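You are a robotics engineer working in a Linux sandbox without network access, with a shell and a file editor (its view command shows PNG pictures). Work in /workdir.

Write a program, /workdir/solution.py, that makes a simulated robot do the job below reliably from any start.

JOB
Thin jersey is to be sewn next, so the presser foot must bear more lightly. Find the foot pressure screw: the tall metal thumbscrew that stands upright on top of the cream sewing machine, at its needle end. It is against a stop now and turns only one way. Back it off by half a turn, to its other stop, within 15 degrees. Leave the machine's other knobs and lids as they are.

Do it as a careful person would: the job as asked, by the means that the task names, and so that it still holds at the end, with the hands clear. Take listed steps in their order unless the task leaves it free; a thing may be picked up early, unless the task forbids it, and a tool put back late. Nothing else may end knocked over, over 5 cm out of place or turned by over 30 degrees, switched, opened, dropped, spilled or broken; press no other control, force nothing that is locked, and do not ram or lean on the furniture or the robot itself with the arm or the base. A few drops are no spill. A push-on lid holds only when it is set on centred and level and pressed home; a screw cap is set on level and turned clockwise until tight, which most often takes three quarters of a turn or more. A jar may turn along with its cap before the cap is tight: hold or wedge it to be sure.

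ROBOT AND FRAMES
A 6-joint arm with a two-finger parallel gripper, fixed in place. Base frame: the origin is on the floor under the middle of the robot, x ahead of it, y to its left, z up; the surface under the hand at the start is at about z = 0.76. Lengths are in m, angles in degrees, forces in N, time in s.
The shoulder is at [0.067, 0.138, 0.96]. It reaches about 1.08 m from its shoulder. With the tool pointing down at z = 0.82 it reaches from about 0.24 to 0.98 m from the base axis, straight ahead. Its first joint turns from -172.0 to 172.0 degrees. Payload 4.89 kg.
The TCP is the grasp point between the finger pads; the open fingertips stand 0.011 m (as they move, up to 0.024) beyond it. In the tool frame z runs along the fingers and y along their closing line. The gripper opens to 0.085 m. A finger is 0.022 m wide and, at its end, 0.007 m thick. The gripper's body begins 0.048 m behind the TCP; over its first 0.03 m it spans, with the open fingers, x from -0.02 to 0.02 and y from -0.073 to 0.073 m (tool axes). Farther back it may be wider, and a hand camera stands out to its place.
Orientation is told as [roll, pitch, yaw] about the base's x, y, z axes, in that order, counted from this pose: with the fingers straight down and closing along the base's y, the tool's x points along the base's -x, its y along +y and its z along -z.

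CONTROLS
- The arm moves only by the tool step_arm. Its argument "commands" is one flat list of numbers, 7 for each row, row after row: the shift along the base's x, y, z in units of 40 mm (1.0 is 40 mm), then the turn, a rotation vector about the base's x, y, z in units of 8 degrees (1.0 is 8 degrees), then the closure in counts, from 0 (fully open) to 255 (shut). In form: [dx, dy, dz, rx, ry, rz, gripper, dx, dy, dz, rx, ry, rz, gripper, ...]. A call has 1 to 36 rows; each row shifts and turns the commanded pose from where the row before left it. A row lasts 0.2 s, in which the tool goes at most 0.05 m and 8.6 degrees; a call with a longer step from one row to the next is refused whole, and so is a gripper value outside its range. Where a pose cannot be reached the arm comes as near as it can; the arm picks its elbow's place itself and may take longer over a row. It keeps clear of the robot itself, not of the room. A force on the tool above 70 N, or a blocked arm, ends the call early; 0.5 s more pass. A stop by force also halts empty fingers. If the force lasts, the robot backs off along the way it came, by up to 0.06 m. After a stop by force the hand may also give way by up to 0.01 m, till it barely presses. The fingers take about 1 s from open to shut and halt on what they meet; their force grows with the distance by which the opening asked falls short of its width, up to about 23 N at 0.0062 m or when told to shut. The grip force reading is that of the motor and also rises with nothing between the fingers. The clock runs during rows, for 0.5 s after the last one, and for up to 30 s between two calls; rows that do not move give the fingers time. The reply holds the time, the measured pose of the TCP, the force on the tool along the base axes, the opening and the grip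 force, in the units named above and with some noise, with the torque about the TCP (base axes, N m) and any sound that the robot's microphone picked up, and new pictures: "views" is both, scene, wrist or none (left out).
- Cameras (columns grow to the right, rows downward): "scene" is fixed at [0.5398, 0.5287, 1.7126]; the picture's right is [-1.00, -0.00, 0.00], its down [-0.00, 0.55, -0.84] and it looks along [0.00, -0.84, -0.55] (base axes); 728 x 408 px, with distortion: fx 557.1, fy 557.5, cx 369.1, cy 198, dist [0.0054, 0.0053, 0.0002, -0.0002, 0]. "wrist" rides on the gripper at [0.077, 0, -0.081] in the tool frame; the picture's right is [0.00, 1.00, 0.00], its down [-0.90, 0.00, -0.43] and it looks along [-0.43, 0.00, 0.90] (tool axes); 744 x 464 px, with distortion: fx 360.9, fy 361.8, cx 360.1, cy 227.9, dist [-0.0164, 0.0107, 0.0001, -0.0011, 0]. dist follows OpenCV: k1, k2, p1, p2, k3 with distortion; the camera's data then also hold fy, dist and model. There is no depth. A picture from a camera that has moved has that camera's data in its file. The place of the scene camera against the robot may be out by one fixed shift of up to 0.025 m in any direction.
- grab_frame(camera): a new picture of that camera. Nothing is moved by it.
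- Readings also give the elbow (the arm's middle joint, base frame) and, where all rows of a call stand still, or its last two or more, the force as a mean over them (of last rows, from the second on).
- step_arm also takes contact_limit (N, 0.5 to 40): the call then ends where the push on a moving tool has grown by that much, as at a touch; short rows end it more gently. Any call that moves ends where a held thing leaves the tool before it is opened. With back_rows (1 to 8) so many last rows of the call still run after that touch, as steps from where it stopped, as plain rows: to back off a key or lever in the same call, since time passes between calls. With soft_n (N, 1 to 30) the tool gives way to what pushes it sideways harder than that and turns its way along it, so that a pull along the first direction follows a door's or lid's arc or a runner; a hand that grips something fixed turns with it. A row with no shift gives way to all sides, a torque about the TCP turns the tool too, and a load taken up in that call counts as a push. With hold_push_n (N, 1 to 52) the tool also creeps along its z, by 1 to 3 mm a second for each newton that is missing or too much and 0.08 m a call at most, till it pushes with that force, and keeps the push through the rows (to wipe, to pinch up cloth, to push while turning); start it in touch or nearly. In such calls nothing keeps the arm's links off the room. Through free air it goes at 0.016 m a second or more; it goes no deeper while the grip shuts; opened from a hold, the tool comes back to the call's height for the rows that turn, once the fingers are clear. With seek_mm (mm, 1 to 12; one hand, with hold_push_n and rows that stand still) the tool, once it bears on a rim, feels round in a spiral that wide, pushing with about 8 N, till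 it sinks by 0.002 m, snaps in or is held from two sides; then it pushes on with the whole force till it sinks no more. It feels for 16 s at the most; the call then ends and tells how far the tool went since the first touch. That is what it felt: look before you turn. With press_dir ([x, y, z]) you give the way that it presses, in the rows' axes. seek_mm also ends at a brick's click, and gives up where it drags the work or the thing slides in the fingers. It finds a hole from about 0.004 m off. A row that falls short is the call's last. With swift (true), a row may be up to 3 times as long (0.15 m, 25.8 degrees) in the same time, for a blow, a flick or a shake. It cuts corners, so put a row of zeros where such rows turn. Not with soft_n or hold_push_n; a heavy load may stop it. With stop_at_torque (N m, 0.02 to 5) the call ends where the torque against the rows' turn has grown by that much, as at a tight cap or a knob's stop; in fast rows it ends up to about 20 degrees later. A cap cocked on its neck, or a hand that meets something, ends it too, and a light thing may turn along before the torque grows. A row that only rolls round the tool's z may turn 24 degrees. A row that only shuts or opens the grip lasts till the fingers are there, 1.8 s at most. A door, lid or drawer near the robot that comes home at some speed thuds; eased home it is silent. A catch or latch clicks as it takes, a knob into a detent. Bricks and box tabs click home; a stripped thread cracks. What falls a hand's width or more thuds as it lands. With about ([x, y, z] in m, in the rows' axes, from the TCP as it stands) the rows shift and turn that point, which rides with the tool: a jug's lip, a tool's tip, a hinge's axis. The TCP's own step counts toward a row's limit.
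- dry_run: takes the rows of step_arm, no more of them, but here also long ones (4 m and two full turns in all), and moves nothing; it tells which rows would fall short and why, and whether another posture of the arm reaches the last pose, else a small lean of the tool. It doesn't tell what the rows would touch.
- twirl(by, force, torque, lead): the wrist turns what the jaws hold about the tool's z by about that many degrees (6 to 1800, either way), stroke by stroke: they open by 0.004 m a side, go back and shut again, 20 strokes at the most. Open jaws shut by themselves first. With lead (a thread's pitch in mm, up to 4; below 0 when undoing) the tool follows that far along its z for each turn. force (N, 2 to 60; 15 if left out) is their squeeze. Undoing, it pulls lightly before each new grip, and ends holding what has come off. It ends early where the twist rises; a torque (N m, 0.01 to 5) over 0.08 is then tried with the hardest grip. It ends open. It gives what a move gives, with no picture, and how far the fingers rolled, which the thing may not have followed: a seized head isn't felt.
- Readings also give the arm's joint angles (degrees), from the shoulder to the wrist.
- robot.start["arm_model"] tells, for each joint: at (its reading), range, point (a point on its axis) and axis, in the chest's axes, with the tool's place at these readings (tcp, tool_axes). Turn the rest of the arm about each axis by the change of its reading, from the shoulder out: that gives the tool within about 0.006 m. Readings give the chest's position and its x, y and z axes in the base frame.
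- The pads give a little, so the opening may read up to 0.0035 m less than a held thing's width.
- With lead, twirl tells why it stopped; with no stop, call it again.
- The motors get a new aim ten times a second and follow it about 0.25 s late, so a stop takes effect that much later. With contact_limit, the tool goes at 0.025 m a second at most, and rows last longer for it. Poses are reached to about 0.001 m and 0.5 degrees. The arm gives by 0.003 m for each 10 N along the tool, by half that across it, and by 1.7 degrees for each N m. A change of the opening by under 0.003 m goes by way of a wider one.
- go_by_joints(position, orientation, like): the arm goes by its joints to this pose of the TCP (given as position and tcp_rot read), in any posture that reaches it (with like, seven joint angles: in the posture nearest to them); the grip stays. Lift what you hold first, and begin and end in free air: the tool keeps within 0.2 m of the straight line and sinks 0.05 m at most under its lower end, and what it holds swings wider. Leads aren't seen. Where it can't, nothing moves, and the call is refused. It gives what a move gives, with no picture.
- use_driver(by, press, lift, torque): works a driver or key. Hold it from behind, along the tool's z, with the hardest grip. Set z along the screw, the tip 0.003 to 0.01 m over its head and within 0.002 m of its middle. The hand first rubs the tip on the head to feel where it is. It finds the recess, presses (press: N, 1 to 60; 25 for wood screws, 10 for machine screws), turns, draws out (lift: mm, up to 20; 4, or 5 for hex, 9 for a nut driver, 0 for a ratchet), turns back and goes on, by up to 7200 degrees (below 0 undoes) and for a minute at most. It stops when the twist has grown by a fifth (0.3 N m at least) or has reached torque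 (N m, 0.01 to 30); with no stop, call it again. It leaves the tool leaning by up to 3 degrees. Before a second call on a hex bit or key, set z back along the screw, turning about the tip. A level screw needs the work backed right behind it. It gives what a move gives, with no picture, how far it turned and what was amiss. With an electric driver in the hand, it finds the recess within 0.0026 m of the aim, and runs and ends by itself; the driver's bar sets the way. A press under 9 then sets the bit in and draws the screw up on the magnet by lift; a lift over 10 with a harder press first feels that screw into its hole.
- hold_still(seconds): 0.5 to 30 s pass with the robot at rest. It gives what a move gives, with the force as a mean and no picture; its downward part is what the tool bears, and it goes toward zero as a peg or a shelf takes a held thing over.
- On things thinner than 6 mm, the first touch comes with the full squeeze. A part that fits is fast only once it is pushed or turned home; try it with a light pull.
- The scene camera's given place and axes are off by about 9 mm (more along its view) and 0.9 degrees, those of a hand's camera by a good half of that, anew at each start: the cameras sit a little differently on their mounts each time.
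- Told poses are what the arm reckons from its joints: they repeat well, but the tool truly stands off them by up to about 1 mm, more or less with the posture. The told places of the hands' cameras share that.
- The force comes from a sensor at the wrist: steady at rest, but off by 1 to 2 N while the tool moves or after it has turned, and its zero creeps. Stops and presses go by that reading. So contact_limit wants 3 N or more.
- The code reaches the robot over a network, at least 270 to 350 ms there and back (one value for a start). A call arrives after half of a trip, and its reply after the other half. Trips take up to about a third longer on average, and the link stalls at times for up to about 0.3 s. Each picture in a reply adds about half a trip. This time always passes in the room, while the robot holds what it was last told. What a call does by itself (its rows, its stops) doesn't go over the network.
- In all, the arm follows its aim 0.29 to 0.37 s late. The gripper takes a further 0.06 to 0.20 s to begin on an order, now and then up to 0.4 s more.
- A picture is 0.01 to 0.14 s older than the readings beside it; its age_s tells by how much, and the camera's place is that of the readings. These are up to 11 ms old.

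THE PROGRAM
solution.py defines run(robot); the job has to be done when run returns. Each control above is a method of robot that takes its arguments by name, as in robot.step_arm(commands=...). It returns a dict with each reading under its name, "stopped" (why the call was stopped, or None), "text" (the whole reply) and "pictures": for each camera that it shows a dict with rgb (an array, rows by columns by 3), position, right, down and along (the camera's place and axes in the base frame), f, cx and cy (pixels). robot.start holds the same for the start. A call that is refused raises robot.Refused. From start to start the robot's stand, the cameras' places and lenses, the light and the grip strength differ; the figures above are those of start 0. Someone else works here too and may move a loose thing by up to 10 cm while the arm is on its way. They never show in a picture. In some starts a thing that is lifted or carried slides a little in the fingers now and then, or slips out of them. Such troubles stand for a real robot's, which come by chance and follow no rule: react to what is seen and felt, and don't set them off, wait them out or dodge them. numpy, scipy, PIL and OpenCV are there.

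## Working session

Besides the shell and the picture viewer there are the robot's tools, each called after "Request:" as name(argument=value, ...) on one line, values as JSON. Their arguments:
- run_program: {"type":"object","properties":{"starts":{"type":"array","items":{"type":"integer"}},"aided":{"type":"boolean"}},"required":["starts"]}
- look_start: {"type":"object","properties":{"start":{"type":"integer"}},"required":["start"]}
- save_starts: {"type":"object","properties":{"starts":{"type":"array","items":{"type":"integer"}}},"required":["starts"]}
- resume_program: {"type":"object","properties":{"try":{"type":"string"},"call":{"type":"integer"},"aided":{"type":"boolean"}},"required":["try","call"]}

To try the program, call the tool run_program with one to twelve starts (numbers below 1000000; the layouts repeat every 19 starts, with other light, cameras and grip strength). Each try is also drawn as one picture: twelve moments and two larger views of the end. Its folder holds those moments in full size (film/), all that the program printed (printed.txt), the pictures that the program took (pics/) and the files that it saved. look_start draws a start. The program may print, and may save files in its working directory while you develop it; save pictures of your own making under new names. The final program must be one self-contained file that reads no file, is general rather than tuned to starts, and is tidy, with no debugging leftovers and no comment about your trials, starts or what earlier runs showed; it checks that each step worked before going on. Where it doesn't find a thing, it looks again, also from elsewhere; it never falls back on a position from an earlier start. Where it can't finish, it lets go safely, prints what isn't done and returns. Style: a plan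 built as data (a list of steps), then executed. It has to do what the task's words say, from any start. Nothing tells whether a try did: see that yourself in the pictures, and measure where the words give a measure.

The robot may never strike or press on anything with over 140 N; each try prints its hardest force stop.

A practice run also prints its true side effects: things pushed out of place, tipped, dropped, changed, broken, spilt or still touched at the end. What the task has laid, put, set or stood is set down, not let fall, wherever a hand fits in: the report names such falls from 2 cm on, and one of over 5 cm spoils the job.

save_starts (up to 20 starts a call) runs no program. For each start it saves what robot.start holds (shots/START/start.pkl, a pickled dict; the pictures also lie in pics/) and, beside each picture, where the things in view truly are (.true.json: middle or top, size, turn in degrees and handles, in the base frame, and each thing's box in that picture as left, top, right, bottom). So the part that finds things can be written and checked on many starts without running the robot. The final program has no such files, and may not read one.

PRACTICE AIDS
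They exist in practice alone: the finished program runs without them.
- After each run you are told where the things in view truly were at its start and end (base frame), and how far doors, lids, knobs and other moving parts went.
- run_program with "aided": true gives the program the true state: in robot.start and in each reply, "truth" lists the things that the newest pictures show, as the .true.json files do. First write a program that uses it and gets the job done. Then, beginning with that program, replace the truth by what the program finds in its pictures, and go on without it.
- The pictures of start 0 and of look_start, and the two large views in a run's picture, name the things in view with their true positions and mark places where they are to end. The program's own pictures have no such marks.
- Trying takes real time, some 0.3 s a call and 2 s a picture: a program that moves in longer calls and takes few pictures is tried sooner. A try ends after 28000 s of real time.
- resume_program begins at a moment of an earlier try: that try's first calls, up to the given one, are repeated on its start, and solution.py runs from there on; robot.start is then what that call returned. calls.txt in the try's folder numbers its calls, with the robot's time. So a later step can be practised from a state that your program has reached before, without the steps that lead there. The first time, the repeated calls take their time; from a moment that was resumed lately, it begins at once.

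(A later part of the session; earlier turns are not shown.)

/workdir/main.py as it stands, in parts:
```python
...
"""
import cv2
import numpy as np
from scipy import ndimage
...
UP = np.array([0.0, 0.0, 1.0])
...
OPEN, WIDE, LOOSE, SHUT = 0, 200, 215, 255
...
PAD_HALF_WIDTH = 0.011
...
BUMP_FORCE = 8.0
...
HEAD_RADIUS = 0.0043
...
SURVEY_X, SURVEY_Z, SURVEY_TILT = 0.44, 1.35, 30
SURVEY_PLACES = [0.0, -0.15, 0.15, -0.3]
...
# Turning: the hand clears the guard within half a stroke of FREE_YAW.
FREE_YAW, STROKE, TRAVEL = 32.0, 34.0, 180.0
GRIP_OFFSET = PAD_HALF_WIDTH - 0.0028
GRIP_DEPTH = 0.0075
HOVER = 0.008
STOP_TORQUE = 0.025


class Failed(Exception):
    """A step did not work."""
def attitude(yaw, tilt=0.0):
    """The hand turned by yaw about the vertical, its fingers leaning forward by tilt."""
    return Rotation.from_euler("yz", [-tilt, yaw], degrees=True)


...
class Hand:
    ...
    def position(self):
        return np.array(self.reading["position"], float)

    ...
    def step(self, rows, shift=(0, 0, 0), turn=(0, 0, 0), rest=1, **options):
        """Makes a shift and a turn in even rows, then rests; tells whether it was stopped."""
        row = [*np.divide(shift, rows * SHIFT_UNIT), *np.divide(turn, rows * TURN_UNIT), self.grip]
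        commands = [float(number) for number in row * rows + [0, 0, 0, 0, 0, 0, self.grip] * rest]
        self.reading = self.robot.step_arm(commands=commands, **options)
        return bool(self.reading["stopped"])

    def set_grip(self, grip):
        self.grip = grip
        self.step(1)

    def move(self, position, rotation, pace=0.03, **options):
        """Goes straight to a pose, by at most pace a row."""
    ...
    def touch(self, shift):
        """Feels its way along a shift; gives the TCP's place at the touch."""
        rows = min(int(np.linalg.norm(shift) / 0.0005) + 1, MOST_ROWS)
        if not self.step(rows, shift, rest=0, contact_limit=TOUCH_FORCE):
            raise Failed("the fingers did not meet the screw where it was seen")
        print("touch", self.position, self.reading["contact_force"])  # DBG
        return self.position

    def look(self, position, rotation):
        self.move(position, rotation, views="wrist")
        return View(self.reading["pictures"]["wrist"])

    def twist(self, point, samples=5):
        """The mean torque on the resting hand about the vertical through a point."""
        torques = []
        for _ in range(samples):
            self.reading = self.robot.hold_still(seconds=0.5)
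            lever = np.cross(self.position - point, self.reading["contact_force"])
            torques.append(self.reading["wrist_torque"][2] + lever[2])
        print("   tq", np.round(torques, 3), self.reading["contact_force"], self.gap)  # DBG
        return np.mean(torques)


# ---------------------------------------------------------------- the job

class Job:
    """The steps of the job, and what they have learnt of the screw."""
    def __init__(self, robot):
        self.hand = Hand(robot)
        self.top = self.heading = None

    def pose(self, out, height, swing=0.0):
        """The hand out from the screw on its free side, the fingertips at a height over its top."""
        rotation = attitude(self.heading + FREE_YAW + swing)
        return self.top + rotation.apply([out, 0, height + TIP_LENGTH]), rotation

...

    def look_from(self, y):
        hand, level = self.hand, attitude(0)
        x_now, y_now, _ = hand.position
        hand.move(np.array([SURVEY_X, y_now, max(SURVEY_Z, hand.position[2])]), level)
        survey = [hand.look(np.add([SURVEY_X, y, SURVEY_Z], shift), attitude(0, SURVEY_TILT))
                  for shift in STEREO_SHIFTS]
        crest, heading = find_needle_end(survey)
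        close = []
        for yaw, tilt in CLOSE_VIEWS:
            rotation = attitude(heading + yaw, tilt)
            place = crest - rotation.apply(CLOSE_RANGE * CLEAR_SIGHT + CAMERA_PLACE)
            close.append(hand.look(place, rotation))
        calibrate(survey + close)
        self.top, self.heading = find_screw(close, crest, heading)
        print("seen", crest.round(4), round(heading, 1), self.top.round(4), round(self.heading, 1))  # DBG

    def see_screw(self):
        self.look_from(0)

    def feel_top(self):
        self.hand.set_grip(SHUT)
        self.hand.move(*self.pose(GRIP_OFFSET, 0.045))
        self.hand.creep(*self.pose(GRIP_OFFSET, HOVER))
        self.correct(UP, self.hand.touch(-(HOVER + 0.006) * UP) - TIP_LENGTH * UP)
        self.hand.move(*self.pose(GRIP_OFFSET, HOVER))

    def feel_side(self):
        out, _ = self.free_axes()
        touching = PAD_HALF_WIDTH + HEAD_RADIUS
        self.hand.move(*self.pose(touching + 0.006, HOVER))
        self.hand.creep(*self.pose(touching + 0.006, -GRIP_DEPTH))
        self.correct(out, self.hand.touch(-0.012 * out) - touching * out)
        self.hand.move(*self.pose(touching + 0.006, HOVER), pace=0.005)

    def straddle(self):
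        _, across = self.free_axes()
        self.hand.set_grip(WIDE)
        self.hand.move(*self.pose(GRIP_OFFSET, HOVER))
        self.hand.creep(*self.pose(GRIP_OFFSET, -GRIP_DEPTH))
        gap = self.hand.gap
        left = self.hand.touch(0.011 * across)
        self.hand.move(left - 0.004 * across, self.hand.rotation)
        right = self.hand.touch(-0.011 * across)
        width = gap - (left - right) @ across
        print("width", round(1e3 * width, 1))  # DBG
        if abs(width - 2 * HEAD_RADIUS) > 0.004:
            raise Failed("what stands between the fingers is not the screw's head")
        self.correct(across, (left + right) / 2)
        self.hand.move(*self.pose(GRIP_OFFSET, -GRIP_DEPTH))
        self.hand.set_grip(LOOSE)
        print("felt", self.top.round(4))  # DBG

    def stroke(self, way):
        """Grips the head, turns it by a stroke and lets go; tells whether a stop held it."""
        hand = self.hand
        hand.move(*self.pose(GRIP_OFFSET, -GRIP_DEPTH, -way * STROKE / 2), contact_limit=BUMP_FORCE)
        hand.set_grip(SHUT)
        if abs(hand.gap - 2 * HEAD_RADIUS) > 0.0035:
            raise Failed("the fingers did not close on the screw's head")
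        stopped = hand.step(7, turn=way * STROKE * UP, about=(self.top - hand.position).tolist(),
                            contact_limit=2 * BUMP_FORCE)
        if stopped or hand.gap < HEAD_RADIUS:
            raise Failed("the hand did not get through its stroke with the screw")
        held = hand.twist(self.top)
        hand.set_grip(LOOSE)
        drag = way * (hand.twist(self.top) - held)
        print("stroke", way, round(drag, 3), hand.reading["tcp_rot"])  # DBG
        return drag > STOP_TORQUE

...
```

```bash
cd /workdir && cp main.py main_v1.py && python - <<'EOF'
s=open('main.py').read()

s=s.replace('''FREE_YAW, STROKE, TRAVEL = 32.0, 34.0, 180.0
GRIP_OFFSET = PAD_HALF_WIDTH - 0.0028
GRIP_DEPTH = 0.0075
HOVER = 0.008
STOP_TORQUE = 0.025
''','''FREE_YAW, STROKE, MOST_STROKES = 32.0, 34.0, 12
TRAVEL, TOLERANCE = 180.0, 15.0
GRIP_OFFSET = PAD_HALF_WIDTH - 0.0028
GRIP_DEPTH = 0.0075
HOVER, CLEARANCE = 0.008, 0.1
STOP_TORQUE = 0.08
GIVE = 8.0  # the hand may turn this far on a screw that stands still before the torque stops it
''')

# drop the resting-torque check
a=s.index('\n    def twist(self'); b=s.index('\n\n# ---------------------------------------------------------------- the job')
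s=s[:a]+s[b:]

s=s.replace('''        self.top = self.heading = None
''','''        self.top = self.heading = None
        self.way, self.turned = -1, 0.0
''')

a=s.index('    def look_from(self, y):'); b=s.index('        survey = [hand.look(')
s=s[:a]+'''    def see_screw(self, y):
        """Finds the machine from a place over the table, then the screw from all round it."""
        hand = self.hand
        hand.grip = OPEN
        _, y_now, z_now = hand.position
        hand.move(np.array([SURVEY_X, y_now, max(SURVEY_Z, z_now)]), attitude(0))
'''+s[b:]
s=s.replace('''    def see_screw(self):
        self.look_from(0)

''','')
s=s.replace('''    def feel_top(self):
''','''    def feel_top(self):
        """Touches the head from above with the shut fingers."""
''')
s=s.replace('''    def feel_side(self):
''','''    def feel_side(self):
        """Touches the head from its free side with the edge of the shut fingers."""
''')
s=s.replace('''    def straddle(self):
''','''    def straddle(self):
        """Lowers the parted fingers round the head, and centres them by a touch with each pad."""
''')

a=s.index('    def stroke(self, way):')
s=s[:a]+'''    def check_hold(self):
        if abs(self.hand.gap - 2 * HEAD_RADIUS) > 0.004:
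            raise Failed("the fingers do not hold the screw's head")

    def stroke(self):
        """Grips the head, turns it by a stroke or up to a stop and lets go; gives the turn made."""
        hand = self.hand
        hand.move(*self.pose(GRIP_OFFSET, -GRIP_DEPTH, -self.way * STROKE / 2),
                  contact_limit=BUMP_FORCE)
        hand.set_grip(SHUT)
        self.check_hold()
        before = hand.rotation
        g0 = hand.gap  # DBG
        hand.step(12, turn=self.way * STROKE * UP, rest=0,
                  about=(self.top - hand.position).tolist(), stop_at_torque=STOP_TORQUE)
        turned = self.way * (hand.rotation * before.inv()).as_rotvec(degrees=True) @ UP
        print("stroke", self.way, round(turned, 1), bool(hand.reading["stopped"]), g0, hand.gap, hand.reading["grasp_force"])  # DBG
        self.check_hold()
        hand.set_grip(LOOSE)
        return turned

    def turn(self):
        """Turns the way that is free, till a fresh grip finds the screw held by its other stop."""
        for _ in range(MOST_STROKES):
            turned = self.stroke()
            if turned > GIVE:
                self.turned += turned
            elif self.turned > TRAVEL - TOLERANCE:
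                return
            elif not self.turned:
                self.way = -self.way
        raise Failed(f"no stop was felt at half a turn; the hand turned {self.turned:.0f} degrees")

    def withdraw(self):
        """Lets go of what is held and rises straight up, clear of the machine."""
        hand = self.hand
        if hand.grip == SHUT and hand.gap > HEAD_RADIUS / 2:
            hand.set_grip(LOOSE)
        if hand.position[2] + CLEARANCE < SURVEY_Z:
            hand.move(hand.position + CLEARANCE * UP, hand.rotation, pace=0.008)


def execute(plan):
    """Runs the steps in order up to one that fails; tells whether all of them worked."""
    for name, step in plan:
        try:
            step()
        except Failed as reason:
            print(f"Not done: {name}: {reason}.")
            return False
    return True


def run(robot):
    job = Job(robot)
    ending = [("taking the hand clear", job.withdraw)]
    for place in SURVEY_PLACES:
        plan = [("finding the screw", partial(job.see_screw, place)),
                ("feeling the top of its head", job.feel_top),
                ("feeling the side of its head", job.feel_side),
                ("centring the fingers on its head", job.straddle),
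                ("turning it to its other stop", job.turn)]
        done = execute(plan)
        clear = execute(ending)
        if done or not clear:
            break
    if done:
        print(f"The foot pressure screw is at its other stop, after about {job.turned:.0f} degrees.")
    else:
        print("Not done: the foot pressure screw is not known to be at its other stop.")
'''
s=s.replace('import cv2\n','from functools import partial\n\nimport cv2\n',1)
s=s.replace('''        self.reading = self.robot.step_arm(commands=commands, **options)
        return''','''        try:
            self.reading = self.robot.step_arm(commands=commands, **options)
        except self.robot.Refused as reason:
            raise Failed(f"the robot refused a move ({reason})") from reason
        return''')
s=s.replace('''        print("touch", self.position, self.reading["contact_force"])  # DBG\n''','')
open('main.py','w').write(s)
EOF
cp main.py solution.py; python -c "import solution"; sed -n '/- moving/,$p' main.py; awk 'length>100 && !/DBG/' main.py
```

```text
# ---------------------------------------------------------------- moving

class Hand:
    """Moves the gripper and keeps its newest readings."""

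    def __init__(self, robot):
        self.robot, self.reading, self.grip = robot, robot.start, OPEN

    @property
    def position(self):
        return np.array(self.reading["position"], float)

    @property
    def rotation(self):
        return Rotation.from_euler("xyz", self.reading["tcp_rot"], degrees=True)

    @property
    def gap(self):
        return self.reading["finger_gap"]

    def step(self, rows, shift=(0, 0, 0), turn=(0, 0, 0), rest=1, **options):
        """Makes a shift and a turn in even rows, then rests; tells whether it was stopped."""
        row = [*np.divide(shift, rows * SHIFT_UNIT), *np.divide(turn, rows * TURN_UNIT), self.grip]
        commands = [float(number) for number in row * rows + [0, 0, 0, 0, 0, 0, self.grip] * rest]
        try:
            self.reading = self.robot.step_arm(commands=commands, **options)
        except self.robot.Refused as reason:
            raise Failed(f"the robot refused a move ({reason})") from reason
        return bool(self.reading["stopped"])

    def set_grip(self, grip):
        self.grip = grip
        self.step(1)

    def move(self, position, rotation, pace=0.03, **options):
        """Goes straight to a pose, by at most pace a row."""
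        shift = position - self.position
        turn = (rotation * self.rotation.inv()).as_rotvec(degrees=True)
        rows = int(max(np.linalg.norm(shift) / pace, np.linalg.norm(turn) / 7)) + 1
        if self.step(min(rows, MOST_ROWS - 1), shift, turn, **options):
            raise Failed("the hand met something on its way")
        if np.linalg.norm(position - self.position) > 0.004:
            raise Failed("the hand did not reach its place")

    def creep(self, position, rotation):
        """Goes slowly to a pose close to the machine, and stops at a bump."""
        self.move(position, rotation, pace=0.003, contact_limit=BUMP_FORCE)

    def touch(self, shift):
        """Feels its way along a shift; gives the TCP's place at the touch."""
        rows = min(int(np.linalg.norm(shift) / 0.0005) + 1, MOST_ROWS)
        if not self.step(rows, shift, rest=0, contact_limit=TOUCH_FORCE):
            raise Failed("the fingers did not meet the screw where it was seen")
        return self.position

    def look(self, position, rotation):
        self.move(position, rotation, views="wrist")
        return View(self.reading["pictures"]["wrist"])


# ---------------------------------------------------------------- the job

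class Job:
    """The steps of the job, and what they have learnt of the screw."""

    def __init__(self, robot):
        self.hand = Hand(robot)
        self.top = self.heading = None
        self.way, self.turned = -1, 0.0

    def pose(self, out, height, swing=0.0):
        """The hand out from the screw on its free side, the fingertips at a height over its top."""
        rotation = attitude(self.heading + FREE_YAW + swing)
        return self.top + rotation.apply([out, 0, height + TIP_LENGTH]), rotation

    def free_axes(self):
        """The level ways out from the screw and along the fingers' closing line."""
        return attitude(self.heading + FREE_YAW).apply(np.eye(3)[:2])

    def correct(self, way, felt):
        """Takes the screw's place along one way from a felt point."""
        error = (felt - self.top) @ way
        print("correct", round(1e3 * error, 2))  # DBG
        if abs(error) > 0.005:
            raise Failed("what the fingers met is not where the screw was seen")
        self.top = self.top + error * way

    def see_screw(self, y):
        """Finds the machine from a place over the table, then the screw from all round it."""
        hand = self.hand
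        hand.grip = OPEN
        _, y_now, z_now = hand.position
        hand.move(np.array([SURVEY_X, y_now, max(SURVEY_Z, z_now)]), attitude(0))
        survey = [hand.look(np.add([SURVEY_X, y, SURVEY_Z], shift), attitude(0, SURVEY_TILT))
                  for shift in STEREO_SHIFTS]
        crest, heading = find_needle_end(survey)
        close = []
        for yaw, tilt in CLOSE_VIEWS:
            rotation = attitude(heading + yaw, tilt)
            place = crest - rotation.apply(CLOSE_RANGE * CLEAR_SIGHT + CAMERA_PLACE)
            close.append(hand.look(place, rotation))
        calibrate(survey + close)
        self.top, self.heading = find_screw(close, crest, heading)
        print("seen", crest.round(4), round(heading, 1), self.top.round(4), round(self.heading, 1))  # DBG

    def feel_top(self):
        """Touches the head from above with the shut fingers."""
        self.hand.set_grip(SHUT)
        self.hand.move(*self.pose(GRIP_OFFSET, 0.045))
        self.hand.creep(*self.pose(GRIP_OFFSET, HOVER))
        self.correct(UP, self.hand.touch(-(HOVER + 0.006) * UP) - TIP_LENGTH * UP)
        self.hand.move(*self.pose(GRIP_OFFSET, HOVER))

    def feel_side(self):
        """Touches the head from its free side with the edge of the shut fingers."""
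        out, _ = self.free_axes()
        touching = PAD_HALF_WIDTH + HEAD_RADIUS
        self.hand.move(*self.pose(touching + 0.006, HOVER))
        self.hand.creep(*self.pose(touching + 0.006, -GRIP_DEPTH))
        self.correct(out, self.hand.touch(-0.012 * out) - touching * out)
        self.hand.move(*self.pose(touching + 0.006, HOVER), pace=0.005)

    def straddle(self):
        """Lowers the parted fingers round the head, and centres them by a touch with each pad."""
        _, across = self.free_axes()
        self.hand.set_grip(WIDE)
        self.hand.move(*self.pose(GRIP_OFFSET, HOVER))
        self.hand.creep(*self.pose(GRIP_OFFSET, -GRIP_DEPTH))
        gap = self.hand.gap
        left = self.hand.touch(0.011 * across)
        self.hand.move(left - 0.004 * across, self.hand.rotation)
        right = self.hand.touch(-0.011 * across)
        width = gap - (left - right) @ across
        print("width", round(1e3 * width, 1))  # DBG
        if abs(width - 2 * HEAD_RADIUS) > 0.004:
            raise Failed("what stands between the fingers is not the screw's head")
        self.correct(across, (left + right) / 2)
        self.hand.move(*self.pose(GRIP_OFFSET, -GRIP_DEPTH))
        self.hand.set_grip(LOOSE)
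        print("felt", self.top.round(4))  # DBG

    def check_hold(self):
        if abs(self.hand.gap - 2 * HEAD_RADIUS) > 0.004:
            raise Failed("the fingers do not hold the screw's head")

    def stroke(self):
        """Grips the head, turns it by a stroke or up to a stop and lets go; gives the turn made."""
        hand = self.hand
        hand.move(*self.pose(GRIP_OFFSET, -GRIP_DEPTH, -self.way * STROKE / 2),
                  contact_limit=BUMP_FORCE)
        hand.set_grip(SHUT)
        self.check_hold()
        before = hand.rotation
        g0 = hand.gap  # DBG
        hand.step(12, turn=self.way * STROKE * UP, rest=0,
                  about=(self.top - hand.position).tolist(), stop_at_torque=STOP_TORQUE)
        turned = self.way * (hand.rotation * before.inv()).as_rotvec(degrees=True) @ UP
        print("stroke", self.way, round(turned, 1), bool(hand.reading["stopped"]), g0, hand.gap, hand.reading["grasp_force"])  # DBG
        self.check_hold()
        hand.set_grip(LOOSE)
        return turned

    def turn(self):
        """Turns the way that is free, till a fresh grip finds the screw held by its other stop."""
        for _ in range(MOST_STROKES):
            turned = self.stroke()
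            if turned > GIVE:
                self.turned += turned
            elif self.turned > TRAVEL - TOLERANCE:
                return
            elif not self.turned:
                self.way = -self.way
        raise Failed(f"no stop was felt at half a turn; the hand turned {self.turned:.0f} degrees")

    def withdraw(self):
        """Lets go of what is held and rises straight up, clear of the machine."""
        hand = self.hand
        if hand.grip == SHUT and hand.gap > HEAD_RADIUS / 2:
            hand.set_grip(LOOSE)
        if hand.position[2] + CLEARANCE < SURVEY_Z:
            hand.move(hand.position + CLEARANCE * UP, hand.rotation, pace=0.008)


def execute(plan):
    """Runs the steps in order up to one that fails; tells whether all of them worked."""
    for name, step in plan:
        try:
            step()
        except Failed as reason:
            print(f"Not done: {name}: {reason}.")
            return False
    return True


def run(robot):
    job = Job(robot)
    ending = [("taking the hand clear", job.withdraw)]
    for place in SURVEY_PLACES:
        plan = [("finding the screw", partial(job.see_screw, place)),
                ("feeling the top of its head", job.feel_top),
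                ("feeling the side of its head", job.feel_side),
                ("centring the fingers on its head", job.straddle),
                ("turning it to its other stop", job.turn)]
        done = execute(plan)
        clear = execute(ending)
        if done or not clear:
            break
    if done:
        print(f"The foot pressure screw is at its other stop, after about {job.turned:.0f} degrees.")
    else:
        print("Not done: the foot pressure screw is not known to be at its other stop.")
        print(f"The foot pressure screw is at its other stop, after about {job.turned:.0f} degrees.")
```

Request:
run_program(starts=[100,101,102,103,104,117])

```text
start 100: the program ran to its end; ended at 148 s after 59 calls; force stops 0; side effects: none; picture: runs/011_start100/film.png
truly, at the start (base frame, m): foot pressure knob middle [0.752, -0.099, 1.074], turned to 0.0 degrees (shut 0.0, open 180.0)
truly, at the end (base frame, m): foot pressure knob middle [0.752, -0.099, 1.074], turned to 177.1 degrees (shut 0.0, open 180.0); oil filler lid middle [0.736, -0.235, 1.058], turned to -0.0 degrees (shut 0.0, open 110.0); thread cone middle [1.0, -0.097, 1.124], turned 20.0 degrees; thread cone middle [0.998, -0.056, 1.124], turned -27.0 degrees; thread cone middle [1.003, -0.143, 1.124], turned 67.0 degrees; thread cone middle [0.994, 0.003, 1.124], turned -74.0 degrees; slim thread cone middle [1.001, -0.185, 1.124], turned 114.0 degrees; thread cone middle [1.01, -0.226, 1.124], turned 161.0 degrees; mini thread cone middle [1.003, -0.259, 1.105], turned -152.0 degrees; left needle tension knob middle [0.658, -0.353, 1.031], turned to 90.0 degrees (shut 0.0, open 180.0); thread cone middle [1.01, -0.293, 1.124], turned -105.0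 degrees; lamp lead middle [0.976, -0.055, 0.949]; thread cone middle [1.012, -0.333, 1.124], turned -58.0 degrees; middle needle tension knob middle [0.658, -0.375, 0.979], turned to 90.0 degrees (shut 0.0, open 180.0); phone middle [0.655, -0.174, 0.818], turned 90.0 degrees; extension cord middle [0.972, 0.166, 0.976]
truly, parts that move: foot pressure knob turns from 0 (shut) to 180 (open) degrees: 0 at the start, 0 to 177.8 on the way, 177.1 at the end; left needle tension knob turns from 0 (shut) to 180 (open) degrees: 90 at the start, 90 to 90 on the way, 90 at the end; oil filler lid turns from 0 (shut) to 110 (open) degrees: -0 at the start, -0 to -0 on the way, -0 at the end; middle needle tension knob turns from 0 (shut) to 180 (open) degrees: 90 at the start, 90 to 90 on the way, 90 at the end; presser foot lever turns from 0 (shut) to 70 (open) degrees: -0 at the start, -0 to -0 on the way, -0 at the end; right needle tension knob turns from 0 (shut) to 180 (open) degrees: 90 at the start, 90 to 90 on the way, 90 at the end; presser foot slides from 0 (shut) to 8 (open) mm: -0 at the start, -0 to -0 on the way, -0 at the end
stage [0.27 0.47] 0.47 [ 7.2  9.6 -7.2] 0
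stage [0.26 0.43] 0.52 [ 0.8 -0.8 -0.8] 0
stage [0.26 0.41] 0.61 [-0.6  0.6  0.3] 2
seen [ 0.7433 -0.1087  1.0935] -1.7 [ 0.7507 -0.0993  1.0858] 0.3
correct -0.55
correct 0.55
width 8.0
correct -0.42
felt [ 0.7514 -0.0994  1.0852]
stroke -1 33.8 False 0.0083 0.0083 35.0
stroke -1 29.2 True 0.0083 0.0083 35.1
stroke -1 33.9 False 0.0083 0.0083 35.3
stroke -1 34.3 False 0.0083 0.0083 34.8
stroke -1 24.7 True 0.0083 0.0083 34.5
stroke -1 25.8 True 0.0083 0.0083 35.3
stroke -1 3.5 True 0.0083 0.0083 35.3
The foot pressure screw is at its other stop, after about 182 degrees.

start 101: the program ran to its end; ended at 142 s after 59 calls; force stops 0; side effects: none; picture: runs/011_start101/film.png
truly, at the start (base frame, m): foot pressure knob middle [0.752, -0.149, 1.074], turned to 0.0 degrees (shut 0.0, open 180.0)
truly, at the end (base frame, m): foot pressure knob middle [0.752, -0.149, 1.074], turned to 177.6 degrees (shut 0.0, open 180.0); oil filler lid middle [0.736, -0.285, 1.058], turned to -0.0 degrees (shut 0.0, open 110.0); thread cone middle [1.0, -0.147, 1.124], turned 20.0 degrees; thread cone middle [0.998, -0.106, 1.124], turned -27.0 degrees; thread cone middle [1.003, -0.193, 1.124], turned 67.0 degrees; thread cone middle [0.994, -0.047, 1.124], turned -74.0 degrees; slim thread cone middle [1.001, -0.235, 1.124], turned 114.0 degrees; slim thread cone middle [0.989, -0.012, 1.124], turned -121.0 degrees; thread cone middle [1.01, -0.276, 1.124], turned 161.0 degrees; thread cone middle [0.993, 0.024, 1.124], turned -168.0 degrees; presser foot lever middle [0.812, -0.13, 0.904], turned to -0.0 degrees (shut 0.0, open 70.0); mini thread cone middle [1.003, -0.309, 1.105], turned -152.0 degrees; slim thread cone middle [0.985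, 0.062, 1.124], turned 145.0 degrees; left needle tension knob middle [0.658, -0.403, 1.031], turned to 90.0 degrees (shut 0.0, open 180.0); thread cone middle [1.01, -0.343, 1.124], turned -105.0 degrees; lamp lead middle [0.976, -0.105, 0.949]
truly, parts that move: foot pressure knob turns from 0 (shut) to 180 (open) degrees: 0 at the start, 0 to 178 on the way, 177.6 at the end; oil filler lid turns from 0 (shut) to 110 (open) degrees: -0 at the start, -0 to -0 on the way, -0 at the end; left needle tension knob turns from 0 (shut) to 180 (open) degrees: 90 at the start, 90 to 90 on the way, 90 at the end; presser foot lever turns from 0 (shut) to 70 (open) degrees: -0 at the start, -0 to -0 on the way, -0 at the end; presser foot slides from 0 (shut) to 8 (open) mm: -0 at the start, -0 to -0 on the way, -0 at the end; middle needle tension knob turns from 0 (shut) to 180 (open) degrees: 90 at the start, 90 to 90 on the way, 90 at the end
stage [0.21 0.43] 0.51 [-4.8  4.8 -2.4] 0
stage [0.2  0.38] 0.53 [-1.6 -0.8  0. ] 0
stage [0.21 0.39] 0.57 [0.  0.9 0. ] 4
seen [ 0.7579 -0.1551  1.089 ] -3.5 [ 0.7515 -0.1502  1.0866] 0.5
correct -0.33
correct 1.0
width 7.8
correct 0.21
felt [ 0.7522 -0.1495  1.0863]
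stroke -1 33.8 False 0.0084 0.0084 34.6
stroke -1 33.9 False 0.0084 0.0084 34.8
stroke -1 33.7 False 0.0084 0.0084 34.6
stroke -1 33.8 False 0.0084 0.0084 35.1
stroke -1 34.0 False 0.0084 0.0084 34.5
stroke -1 11.7 True 0.0084 0.0084 34.5
stroke -1 3.7 True 0.0084 0.0084 35.1
The foot pressure screw is at its other stop, after about 181 degrees.

start 102: the program ran to its end; ended at 142 s after 59 calls; force stops 0; side effects: none; picture: runs/011_start102/film.png
truly, at the start (base frame, m): foot pressure knob middle [0.752, -0.049, 1.074], turned to 0.0 degrees (shut 0.0, open 180.0); oil filler lid middle [0.736, -0.185, 1.058], turned to -0.0 degrees (shut 0.0, open 110.0); left needle tension knob middle [0.658, -0.303, 1.031], turned to 90.0 degrees (shut 0.0, open 180.0)
truly, at the end (base frame, m): foot pressure knob middle [0.752, -0.049, 1.074], turned to 177.3 degrees (shut 0.0, open 180.0); oil filler lid middle [0.736, -0.185, 1.058], turned to -0.0 degrees (shut 0.0, open 110.0); thread cone middle [1.0, -0.047, 1.124], turned 20.0 degrees; thread cone middle [0.998, -0.006, 1.124], turned -27.0 degrees; thread cone middle [1.003, -0.093, 1.124], turned 67.0 degrees; slim thread cone middle [1.001, -0.135, 1.124], turned 114.0 degrees; thread cone middle [1.01, -0.176, 1.124], turned 161.0 degrees; thread cone middle [0.993, 0.124, 1.124], turned -168.0 degrees; presser foot lever middle [0.812, -0.03, 0.904], turned to -0.0 degrees (shut 0.0, open 70.0); mini thread cone middle [1.003, -0.209, 1.105], turned -152.0 degrees; left needle tension knob middle [0.658, -0.303, 1.031], turned to 90.0 degrees (shut 0.0, open 180.0); thread cone middle [1.01, -0.243, 1.124], turned -105.0 degrees; lamp lead middle [0.976, -0.005,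 0.949]; thread cone middle [1.013, -0.283, 1.124], turned -58.0 degrees; middle needle tension knob middle [0.658, -0.325, 0.979], turned to 90.0 degrees (shut 0.0, open 180.0); phone middle [0.655, -0.124, 0.818], turned 90.0 degrees
truly, parts that move: foot pressure knob turns from 0 (shut) to 180 (open) degrees: 0 at the start, 0 to 177.5 on the way, 177.3 at the end; oil filler lid turns from 0 (shut) to 110 (open) degrees: -0 at the start, -0 to -0 on the way, -0 at the end; left needle tension knob turns from 0 (shut) to 180 (open) degrees: 90 at the start, 90 to 90 on the way, 90 at the end; presser foot lever turns from 0 (shut) to 70 (open) degrees: -0 at the start, -0 to -0 on the way, -0 at the end; middle needle tension knob turns from 0 (shut) to 180 (open) degrees: 90 at the start, 90 to 90 on the way, 90 at the end; right needle tension knob turns from 0 (shut) to 180 (open) degrees: 90 at the start, 90 to 90 on the way, 90 at the end
stage [0.32 0.51] 0.51 [ 0.  14.4  2.4] 0
stage [0.29 0.44] 0.59 [0. 0. 0.] 0
stage [0.28 0.44] 0.62 [ 0.3 -0.3 -0.6] 0
seen [ 0.7496 -0.0647  1.0842] -0.2 [ 0.7499 -0.0506  1.086 ] -0.2
correct -0.64
correct 2.5
width 8.3
correct 0.1
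felt [ 0.752  -0.0492  1.0854]
stroke -1 33.6 False 0.0084 0.0084 41.1
stroke -1 33.7 False 0.0084 0.0084 40.9
stroke -1 33.9 False 0.0084 0.0084 40.9
stroke -1 33.9 False 0.0084 0.0084 40.6
stroke -1 33.9 False 0.0084 0.0084 41.3
stroke -1 11.9 True 0.0084 0.0084 40.5
stroke -1 3.9 True 0.0084 0.0084 41.0
The foot pressure screw is at its other stop, after about 181 degrees.

start 103: the program ran to its end; ended at 146 s after 59 calls; force stops 0; side effects: none; picture: runs/011_start103/film.png
truly, at the start (base frame, m): foot pressure knob middle [0.752, -0.099, 1.074], turned to 0.0 degrees (shut 0.0, open 180.0)
truly, at the end (base frame, m): foot pressure knob middle [0.752, -0.099, 1.074], turned to 177.6 degrees (shut 0.0, open 180.0); oil filler lid middle [0.736, -0.235, 1.058], turned to -0.0 degrees (shut 0.0, open 110.0); thread cone middle [1.0, -0.097, 1.124], turned 20.0 degrees; thread cone middle [0.998, -0.056, 1.124], turned -27.0 degrees; thread cone middle [1.003, -0.143, 1.124], turned 67.0 degrees; thread cone middle [0.994, 0.003, 1.124], turned -74.0 degrees; slim thread cone middle [1.001, -0.185, 1.124], turned 114.0 degrees; slim thread cone middle [0.989, 0.038, 1.124], turned -121.0 degrees; thread cone middle [1.01, -0.226, 1.124], turned 161.0 degrees; thread cone middle [0.993, 0.074, 1.124], turned -168.0 degrees; presser foot lever middle [0.812, -0.08, 0.904], turned to -0.0 degrees (shut 0.0, open 70.0); mini thread cone middle [1.003, -0.259, 1.105], turned -152.0 degrees; slim thread cone middle [0.985, 0.112, 1.124], turned 145.0 degrees; left needle tension knob middle [0.658, -0.353, 1.031], turned to 90.0 degrees (shut 0.0, open 180.0); thread cone middle [1.01, -0.293, 1.124], turned -105.0 degrees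; slim thread cone middle [0.981, 0.142, 1.124], turned 98.0 degrees
truly, parts that move: foot pressure knob turns from 0 (shut) to 180 (open) degrees: 0 at the start, 0 to 177.7 on the way, 177.6 at the end; oil filler lid turns from 0 (shut) to 110 (open) degrees: -0 at the start, -0 to -0 on the way, -0 at the end; left needle tension knob turns from 0 (shut) to 180 (open) degrees: 90 at the start, 90 to 90 on the way, 90 at the end; presser foot lever turns from 0 (shut) to 70 (open) degrees: -0 at the start, -0 to -0 on the way, -0 at the end; middle needle tension knob turns from 0 (shut) to 180 (open) degrees: 90 at the start, 90 to 90 on the way, 90 at the end; presser foot slides from 0 (shut) to 8 (open) mm: -0 at the start, -0 to -0 on the way, -0 at the end
stage [0.24 0.45] 0.43 [-2.4  4.8  0. ] 0
stage [0.24 0.44] 0.55 [ 0.8 -0.8  0. ] 0
stage [0.24 0.42] 0.61 [ 0.3  0.3 -0.3] 1
seen [ 0.7519 -0.1037  1.0878] -1.4 [ 0.7506 -0.0994  1.0875] -0.4
correct -1.16
correct 1.31
width 8.2
correct -0.74
felt [ 0.7521 -0.0994  1.0863]
stroke -1 34.1 False 0.0085 0.0085 23.8
stroke -1 34.0 False 0.0085 0.0085 24.0
stroke -1 33.8 False 0.0085 0.0085 24.2
stroke -1 34.0 False 0.0085 0.0085 23.6
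stroke -1 33.9 False 0.0085 0.0085 23.3
stroke -1 11.2 True 0.0085 0.0085 24.2
stroke -1 3.8 True 0.0085 0.0085 23.6
The foot pressure screw is at its other stop, after about 181 degrees.

start 104: the program ran to its end; ended at 151 s after 59 calls; force stops 0; side effects: none; picture: runs/011_start104/film.png
truly, at the start (base frame, m): foot pressure knob middle [0.752, -0.149, 1.074], turned to 0.0 degrees (shut 0.0, open 180.0)
truly, at the end (base frame, m): foot pressure knob middle [0.752, -0.149, 1.074], turned to 177.3 degrees (shut 0.0, open 180.0); oil filler lid middle [0.736, -0.285, 1.058], turned to -0.0 degrees (shut 0.0, open 110.0); thread cone middle [1.0, -0.147, 1.124], turned 20.0 degrees; thread cone middle [1.003, -0.193, 1.124], turned 67.0 degrees; thread cone middle [0.994, -0.047, 1.124], turned -74.0 degrees; slim thread cone middle [1.001, -0.235, 1.124], turned 114.0 degrees; slim thread cone middle [0.989, -0.012, 1.124], turned -121.0 degrees; thread cone middle [1.01, -0.276, 1.124], turned 161.0 degrees; thread cone middle [0.993, 0.024, 1.124], turned -168.0 degrees; mini thread cone middle [1.003, -0.309, 1.105], turned -152.0 degrees; slim thread cone middle [0.985, 0.062, 1.124], turned 145.0 degrees; lamp lead middle [0.976, -0.105, 0.949]; phone middle [0.655, -0.224, 0.818], turned 90.0 degrees; extension cord middle [0.972, 0.116, 0.976]; short thread cone middle [0.903, -0.088, 0.798], turned -90.0 degrees; looper cover door middle [0.676, -0.346, 0.812], turned to -0.0 degrees (shut 0.0, open 80.0)
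truly, parts that move: foot pressure knob turns from 0 (shut) to 180 (open) degrees: 0 at the start, 0 to 177.5 on the way, 177.3 at the end; oil filler lid turns from 0 (shut) to 110 (open) degrees: -0 at the start, -0 to -0 on the way, -0 at the end; presser foot lever turns from 0 (shut) to 70 (open) degrees: -0 at the start, -0 to -0 on the way, -0 at the end; left needle tension knob turns from 0 (shut) to 180 (open) degrees: 90 at the start, 90 to 90 on the way, 90 at the end; middle needle tension knob turns from 0 (shut) to 180 (open) degrees: 90 at the start, 90 to 90 on the way, 90 at the end; presser foot slides from 0 (shut) to 8 (open) mm: -0 at the start, -0 to -0 on the way, -0 at the end; looper cover door turns from 0 (shut) to 80 (open) degrees: -0 at the start, -0 to -0 on the way, -0 at the end
stage [0.23 0.51] 0.49 [-4.8 -2.4  2.4] 0
stage [0.22 0.46] 0.48 [-0.8  0.   0.8] 0
stage [0.24 0.45] 0.62 [0.  0.9 0. ] 2
seen [ 0.7586 -0.1469  1.0842] -1.5 [ 0.753  -0.1484  1.0874] 0.5
correct -1.21
correct -1.27
width 8.1
correct -0.4
felt [ 0.7521 -0.1495  1.0862]
stroke -1 33.9 False 0.0083 0.0083 31.5
stroke -1 34.0 False 0.0083 0.0083 31.3
stroke -1 34.0 False 0.0083 0.0083 32.5
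stroke -1 33.5 False 0.0083 0.0083 31.8
stroke -1 33.7 False 0.0083 0.0083 31.4
stroke -1 12.1 True 0.0083 0.0083 31.8
stroke -1 5.1 True 0.0083 0.0083 32.2
The foot pressure screw is at its other stop, after about 181 degrees.

start 117: the program ran to its end; ended at 146 s after 59 calls; force stops 0; side effects: none; picture: runs/011_start117/film.png
truly, at the start (base frame, m): foot pressure knob middle [0.752, -0.149, 1.074], turned to 0.0 degrees (shut 0.0, open 180.0)
truly, at the end (base frame, m): foot pressure knob middle [0.752, -0.149, 1.074], turned to 177.5 degrees (shut 0.0, open 180.0); oil filler lid middle [0.736, -0.285, 1.058], turned to -0.0 degrees (shut 0.0, open 110.0); thread cone middle [1.0, -0.147, 1.124], turned 20.0 degrees; thread cone middle [1.003, -0.193, 1.124], turned 67.0 degrees; slim thread cone middle [1.001, -0.234, 1.124], turned 114.0 degrees; thread cone middle [1.01, -0.276, 1.124], turned 161.0 degrees; thread cone middle [0.992, 0.025, 1.124], turned -168.0 degrees; presser foot lever middle [0.812, -0.13, 0.904], turned to -0.0 degrees (shut 0.0, open 70.0); mini thread cone middle [1.003, -0.309, 1.105], turned -152.0 degrees; thread cone middle [1.01, -0.343, 1.124], turned -105.0 degrees; lamp lead middle [0.976, -0.105, 0.949]; presser foot middle [0.747, -0.151, 0.853], slid to -0.0 (shut 0.0, open 0.008); thread cone middle [1.013, -0.383, 1.124], turned -58.0 degrees; phone middle [0.655, -0.224, 0.818], turned 90.0 degrees; extension cord middle [0.972, 0.116, 0.976]; short thread cone middle [0.903, -0.088, 0.798], turned -90.0 degrees
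truly, parts that move: foot pressure knob turns from 0 (shut) to 180 (open) degrees: 0 at the start, 0 to 179.1 on the way, 177.5 at the end; oil filler lid turns from 0 (shut) to 110 (open) degrees: -0 at the start, -0 to -0 on the way, -0 at the end; left needle tension knob turns from 0 (shut) to 180 (open) degrees: 90 at the start, 90 to 90 on the way, 90 at the end; presser foot lever turns from 0 (shut) to 70 (open) degrees: -0 at the start, -0 to -0 on the way, -0 at the end; presser foot slides from 0 (shut) to 8 (open) mm: -0 at the start, -0 to -0 on the way, -0 at the end; middle needle tension knob turns from 0 (shut) to 180 (open) degrees: 90 at the start, 90 to 90 on the way, 90 at the end; right needle tension knob turns from 0 (shut) to 180 (open) degrees: 90 at the start, 90 to 90 on the way, 90 at the end
stage [0.22 0.43] 0.42 [-7.2  9.6  2.4] 0
stage [0.24 0.38] 0.51 [ 0.8 -0.8 -0.8] 0
stage [0.22 0.4 ] 0.57 [-0.3  0.3 -0.3] 3
seen [ 0.7577 -0.1581  1.0856] -2.7 [ 0.751  -0.149   1.0869] 0.3
correct -0.99
correct 0.75
width 8.1
correct -0.79
felt [ 0.7521 -0.1493  1.0859]
stroke -1 33.8 False 0.0084 0.0084 27.9
stroke -1 34.0 False 0.0084 0.0084 27.9
stroke -1 34.2 False 0.0084 0.0084 27.8
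stroke -1 34.0 False 0.0084 0.0084 28.4
stroke -1 33.9 False 0.0084 0.0084 27.9
stroke -1 23.7 True 0.0084 0.0084 28.2
stroke -1 4.6 True 0.0084 0.0084 28.2
The foot pressure screw is at its other stop, after about 194 degrees.
```

```bash
cd /workdir && ls runs/011_start100 && sed -n '29,62p' runs/011_start100/calls.txt | cut -c1-330; echo; sed -n '48,60p' runs/011_start117/calls.txt | cut -c1-330
```

```text
calls.txt
film
film.png
pics
printed.txt
solution.py
29 78.8 s step_arm
30 80.3 s step_arm
31 82.1 s step_arm
32 84.3 s step_arm
33 87.7 s step_arm
34 89.2 s step_arm
35 91.3 s step_arm
36 93.1 s step_arm
37 97.2 s step_arm
38 98.7 s step_arm
39 100.8 s step_arm
40 102.6 s step_arm
41 107.2 s step_arm
42 109.1 s step_arm
43 111.3 s step_arm
44 113.0 s step_arm
45 118.6 s step_arm
46 120.1 s step_arm
47 122.3 s step_arm
48 124.1 s step_arm
49 127.4 s step_arm
50 128.9 s step_arm
51 130.9 s step_arm
52 132.7 s step_arm
53 135.6 s step_arm
54 137.2 s step_arm
55 139.2 s step_arm
56 141.0 s step_arm
57 142.4 s step_arm
58 144.0 s step_arm
59 147.8 s step_arm

48 121.2 s step_arm
49 124.7 s step_arm
50 126.3 s step_arm
51 128.5 s step_arm
52 130.2 s step_arm
53 133.7 s step_arm
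54 135.3 s step_arm
55 137.3 s step_arm
56 139.2 s step_arm
57 140.8 s step_arm
58 142.4 s step_arm
59 146.2 s step_arm
```

View /workdir/runs/011_start100/film.png

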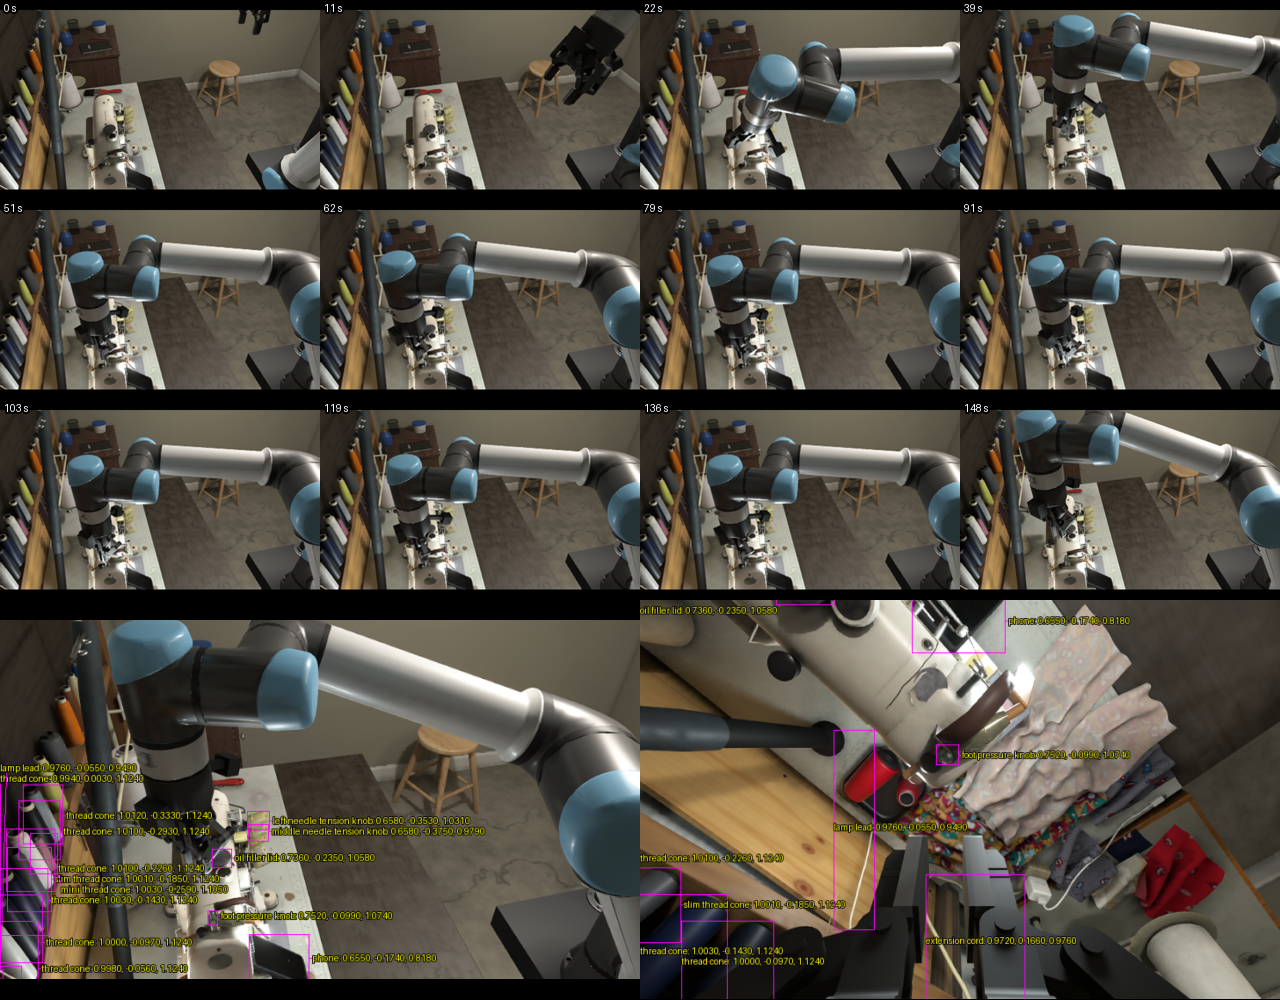

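```bash
cd /workdir && python - <<'EOF'
s=open('main.py').read()
s=s[:s.index('def run(robot):')]+'''
def run(robot):
    j=Job(robot); h=j.hand; h.grip=LOOSE
    j.heading=h.reading['tcp_rot'][2]-FREE_YAW
    j.top=np.zeros(3); j.top=h.position-j.pose(GRIP_OFFSET,-GRIP_DEPTH)[0]
    now=lambda:[t for t in h.reading['truth'] if t['name']=='foot pressure knob'][0]['now']
    h.step(1,views='wrist')
    for k in range(8):
        way=-1
        h.move(*j.pose(GRIP_OFFSET,-GRIP_DEPTH,-way*STROKE/2),contact_limit=BUMP_FORCE)
        f0=h.reading['contact_force']; t00=h.reading['wrist_torque'][2]
        h.set_grip(SHUT); y0=h.reading['tcp_rot'][2]
        print(k,'open',f0,t00,'shut',h.reading['contact_force'],h.reading['wrist_torque'][2])
        if k in (0,1,6):
            for i in range(5):
                h.step(2,turn=way*STROKE/5*UP,rest=0,about=(j.top-h.position).tolist())
                print('   ',round(h.reading['tcp_rot'][2]-y0,1),h.reading['wrist_torque'][2],h.reading['contact_force'],now())
        else:
            t0=h.reading['time']
            h.step(12,turn=way*STROKE*UP,rest=0,about=(j.top-h.position).tolist(),stop_at_torque=0.08)
            print('   S',round(h.reading['tcp_rot'][2]-y0,1),round(h.reading['time']-t0,1),h.reading['wrist_torque'][2],h.reading['contact_force'],now(),(h.reading['stopped'] or '')[:200])
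        h.set_grip(LOOSE)
'''
open('solution.py','w').write(s)
EOF
```

```text
(no output)
```

Request:
resume_program(try="011_start100", call=30, aided=true)

```text
start 100: the program ran to its end; ended at 163 s after 45 calls; force stops 0; side effects: none; picture: runs/012_start100/film.png
truly, at the start (base frame, m): foot pressure knob middle [0.752, -0.099, 1.074], turned to 0.0 degrees (shut 0.0, open 180.0)
truly, at the end (base frame, m): foot pressure knob middle [0.752, -0.099, 1.074], turned to 177.7 degrees (shut 0.0, open 180.0); oil filler lid middle [0.736, -0.235, 1.058], turned to -0.0 degrees (shut 0.0, open 110.0); thread cone middle [1.0, -0.097, 1.124], turned 20.0 degrees; thread cone middle [0.998, -0.056, 1.124], turned -27.0 degrees; thread cone middle [1.003, -0.143, 1.124], turned 67.0 degrees; thread cone middle [0.994, 0.003, 1.124], turned -74.0 degrees; slim thread cone middle [1.001, -0.185, 1.124], turned 114.0 degrees; lamp lead middle [0.976, -0.055, 0.949]; thread cone middle [1.01, -0.226, 1.124], turned 161.0 degrees; left needle tension knob middle [0.658, -0.353, 1.031], turned to 90.0 degrees (shut 0.0, open 180.0); mini thread cone middle [1.003, -0.259, 1.105], turned -152.0 degrees; phone middle [0.655, -0.174, 0.818], turned 90.0 degrees; thread cone middle [1.01, -0.293, 1.124], turned -105.0 degrees; middle needle tension knob middle [0.658, -0.375, 0.979], turned to 90.0 degrees (shut 0.0, open 180.0); short thread cone middle [0.903, -0.038, 0.798], turned -90.0 degrees; thread cone middle [1.012, -0.333, 1.124], turned -58.0 degrees
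truly, parts that move: foot pressure knob turns from 0 (shut) to 180 (open) degrees: 0 at the start, 0 to 180 on the way, 177.7 at the end; left needle tension knob turns from 0 (shut) to 180 (open) degrees: 90 at the start, 90 to 90 on the way, 90 at the end; oil filler lid turns from 0 (shut) to 110 (open) degrees: -0 at the start, -0 to -0 on the way, -0 at the end; middle needle tension knob turns from 0 (shut) to 180 (open) degrees: 90 at the start, 90 to 90 on the way, 90 at the end; needle bar slides from 0 (shut) to 18 (open) mm: 0 at the start, 0 to 0 on the way, 0 at the end; presser foot slides from 0 (shut) to 8 (open) mm: -0 at the start, -0 to -0 on the way, -0 at the end; right needle tension knob turns from 0 (shut) to 180 (open) degrees: 90 at the start, 90 to 90 on the way, 90 at the end
0 open [-0.4, -0.4, -0.3] -0.02 shut [-1.3, 0.8, 0.2] -0.05
    -6.5 -0.02 [-2.9, 0.3, 0.1] 6.5
    -13.1 -0.01 [-3.4, 0.3, 0.1] 13.1
    -20.1 -0.02 [-5.2, 1.2, 0.2] 20.1
    -26.7 0.01 [-4.2, 0.1, -0.2] 26.6
    -33.8 0.01 [-4.5, 0.2, 0.3] 33.7
1 open [0.8, -0.7, 0.6] 0.0 shut [0.2, -0.3, 0.8] -0.03
    -7.0 -0.04 [-0.1, -1.4, 0.3] 40.7
    -13.6 -0.01 [0.2, -1.0, 0.7] 47.2
    -20.3 0.0 [-1.4, -1.4, 0.6] 54.0
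    -27.5 -0.01 [-2.8, -0.4, 0.9] 61.1
    -34.1 0.02 [-3.3, -0.7, 0.6] 67.7
2 open [1.4, -0.9, -0.5] -0.02 shut [-1.3, 1.0, 0.1] -0.04
   S -34.1 3.3 0.03 [-5.0, 2.0, 0.3] 101.8 
3 open [1.6, -1.1, 0.2] -0.02 shut [-1.3, 0.9, 0.9] -0.04
   S -33.7 3.4 -0.01 [-6.4, 3.3, -0.5] 135.6 
4 open [1.6, -0.9, 1.2] 0.0 shut [-4.5, 2.8, 0.9] -0.07
   S -33.6 3.4 -0.01 [-5.1, 5.1, 1.2] 169.5 
5 open [0.6, 0.3, 0.5] -0.05 shut [-5.6, 3.6, 0.3] -0.08
   S -22.7 3.3 -0.01 [-0.9, 1.2, -0.8] 179.3 stopped in row 9: the torque grew by the amount asked; the commanded pose is now the measured one
6 open [0.6, -0.5, 0.2] -0.03 shut [-2.0, 1.6, 0.6] -0.04
    -6.6 0.12 [-2.1, 1.9, 0.4] 180.0
    -13.4 0.11 [-1.9, -0.3, 0.2] 180.0
    -20.0 0.09 [-2.7, 1.7, -0.4] 180.0
    -26.9 0.17 [-2.7, 2.2, 2.3] 180.0
    -33.7 0.08 [-3.7, 2.4, 2.2] 180.0
7 open [0.6, -0.9, 1.0] -0.01 shut [-2.2, 1.7, -0.1] -0.02
   S -1.2 1.3 0.0 [0.1, 0.5, 0.5] 177.8 stopped in row 3: the torque grew by the amount asked; the commanded pose is now the measured one
```

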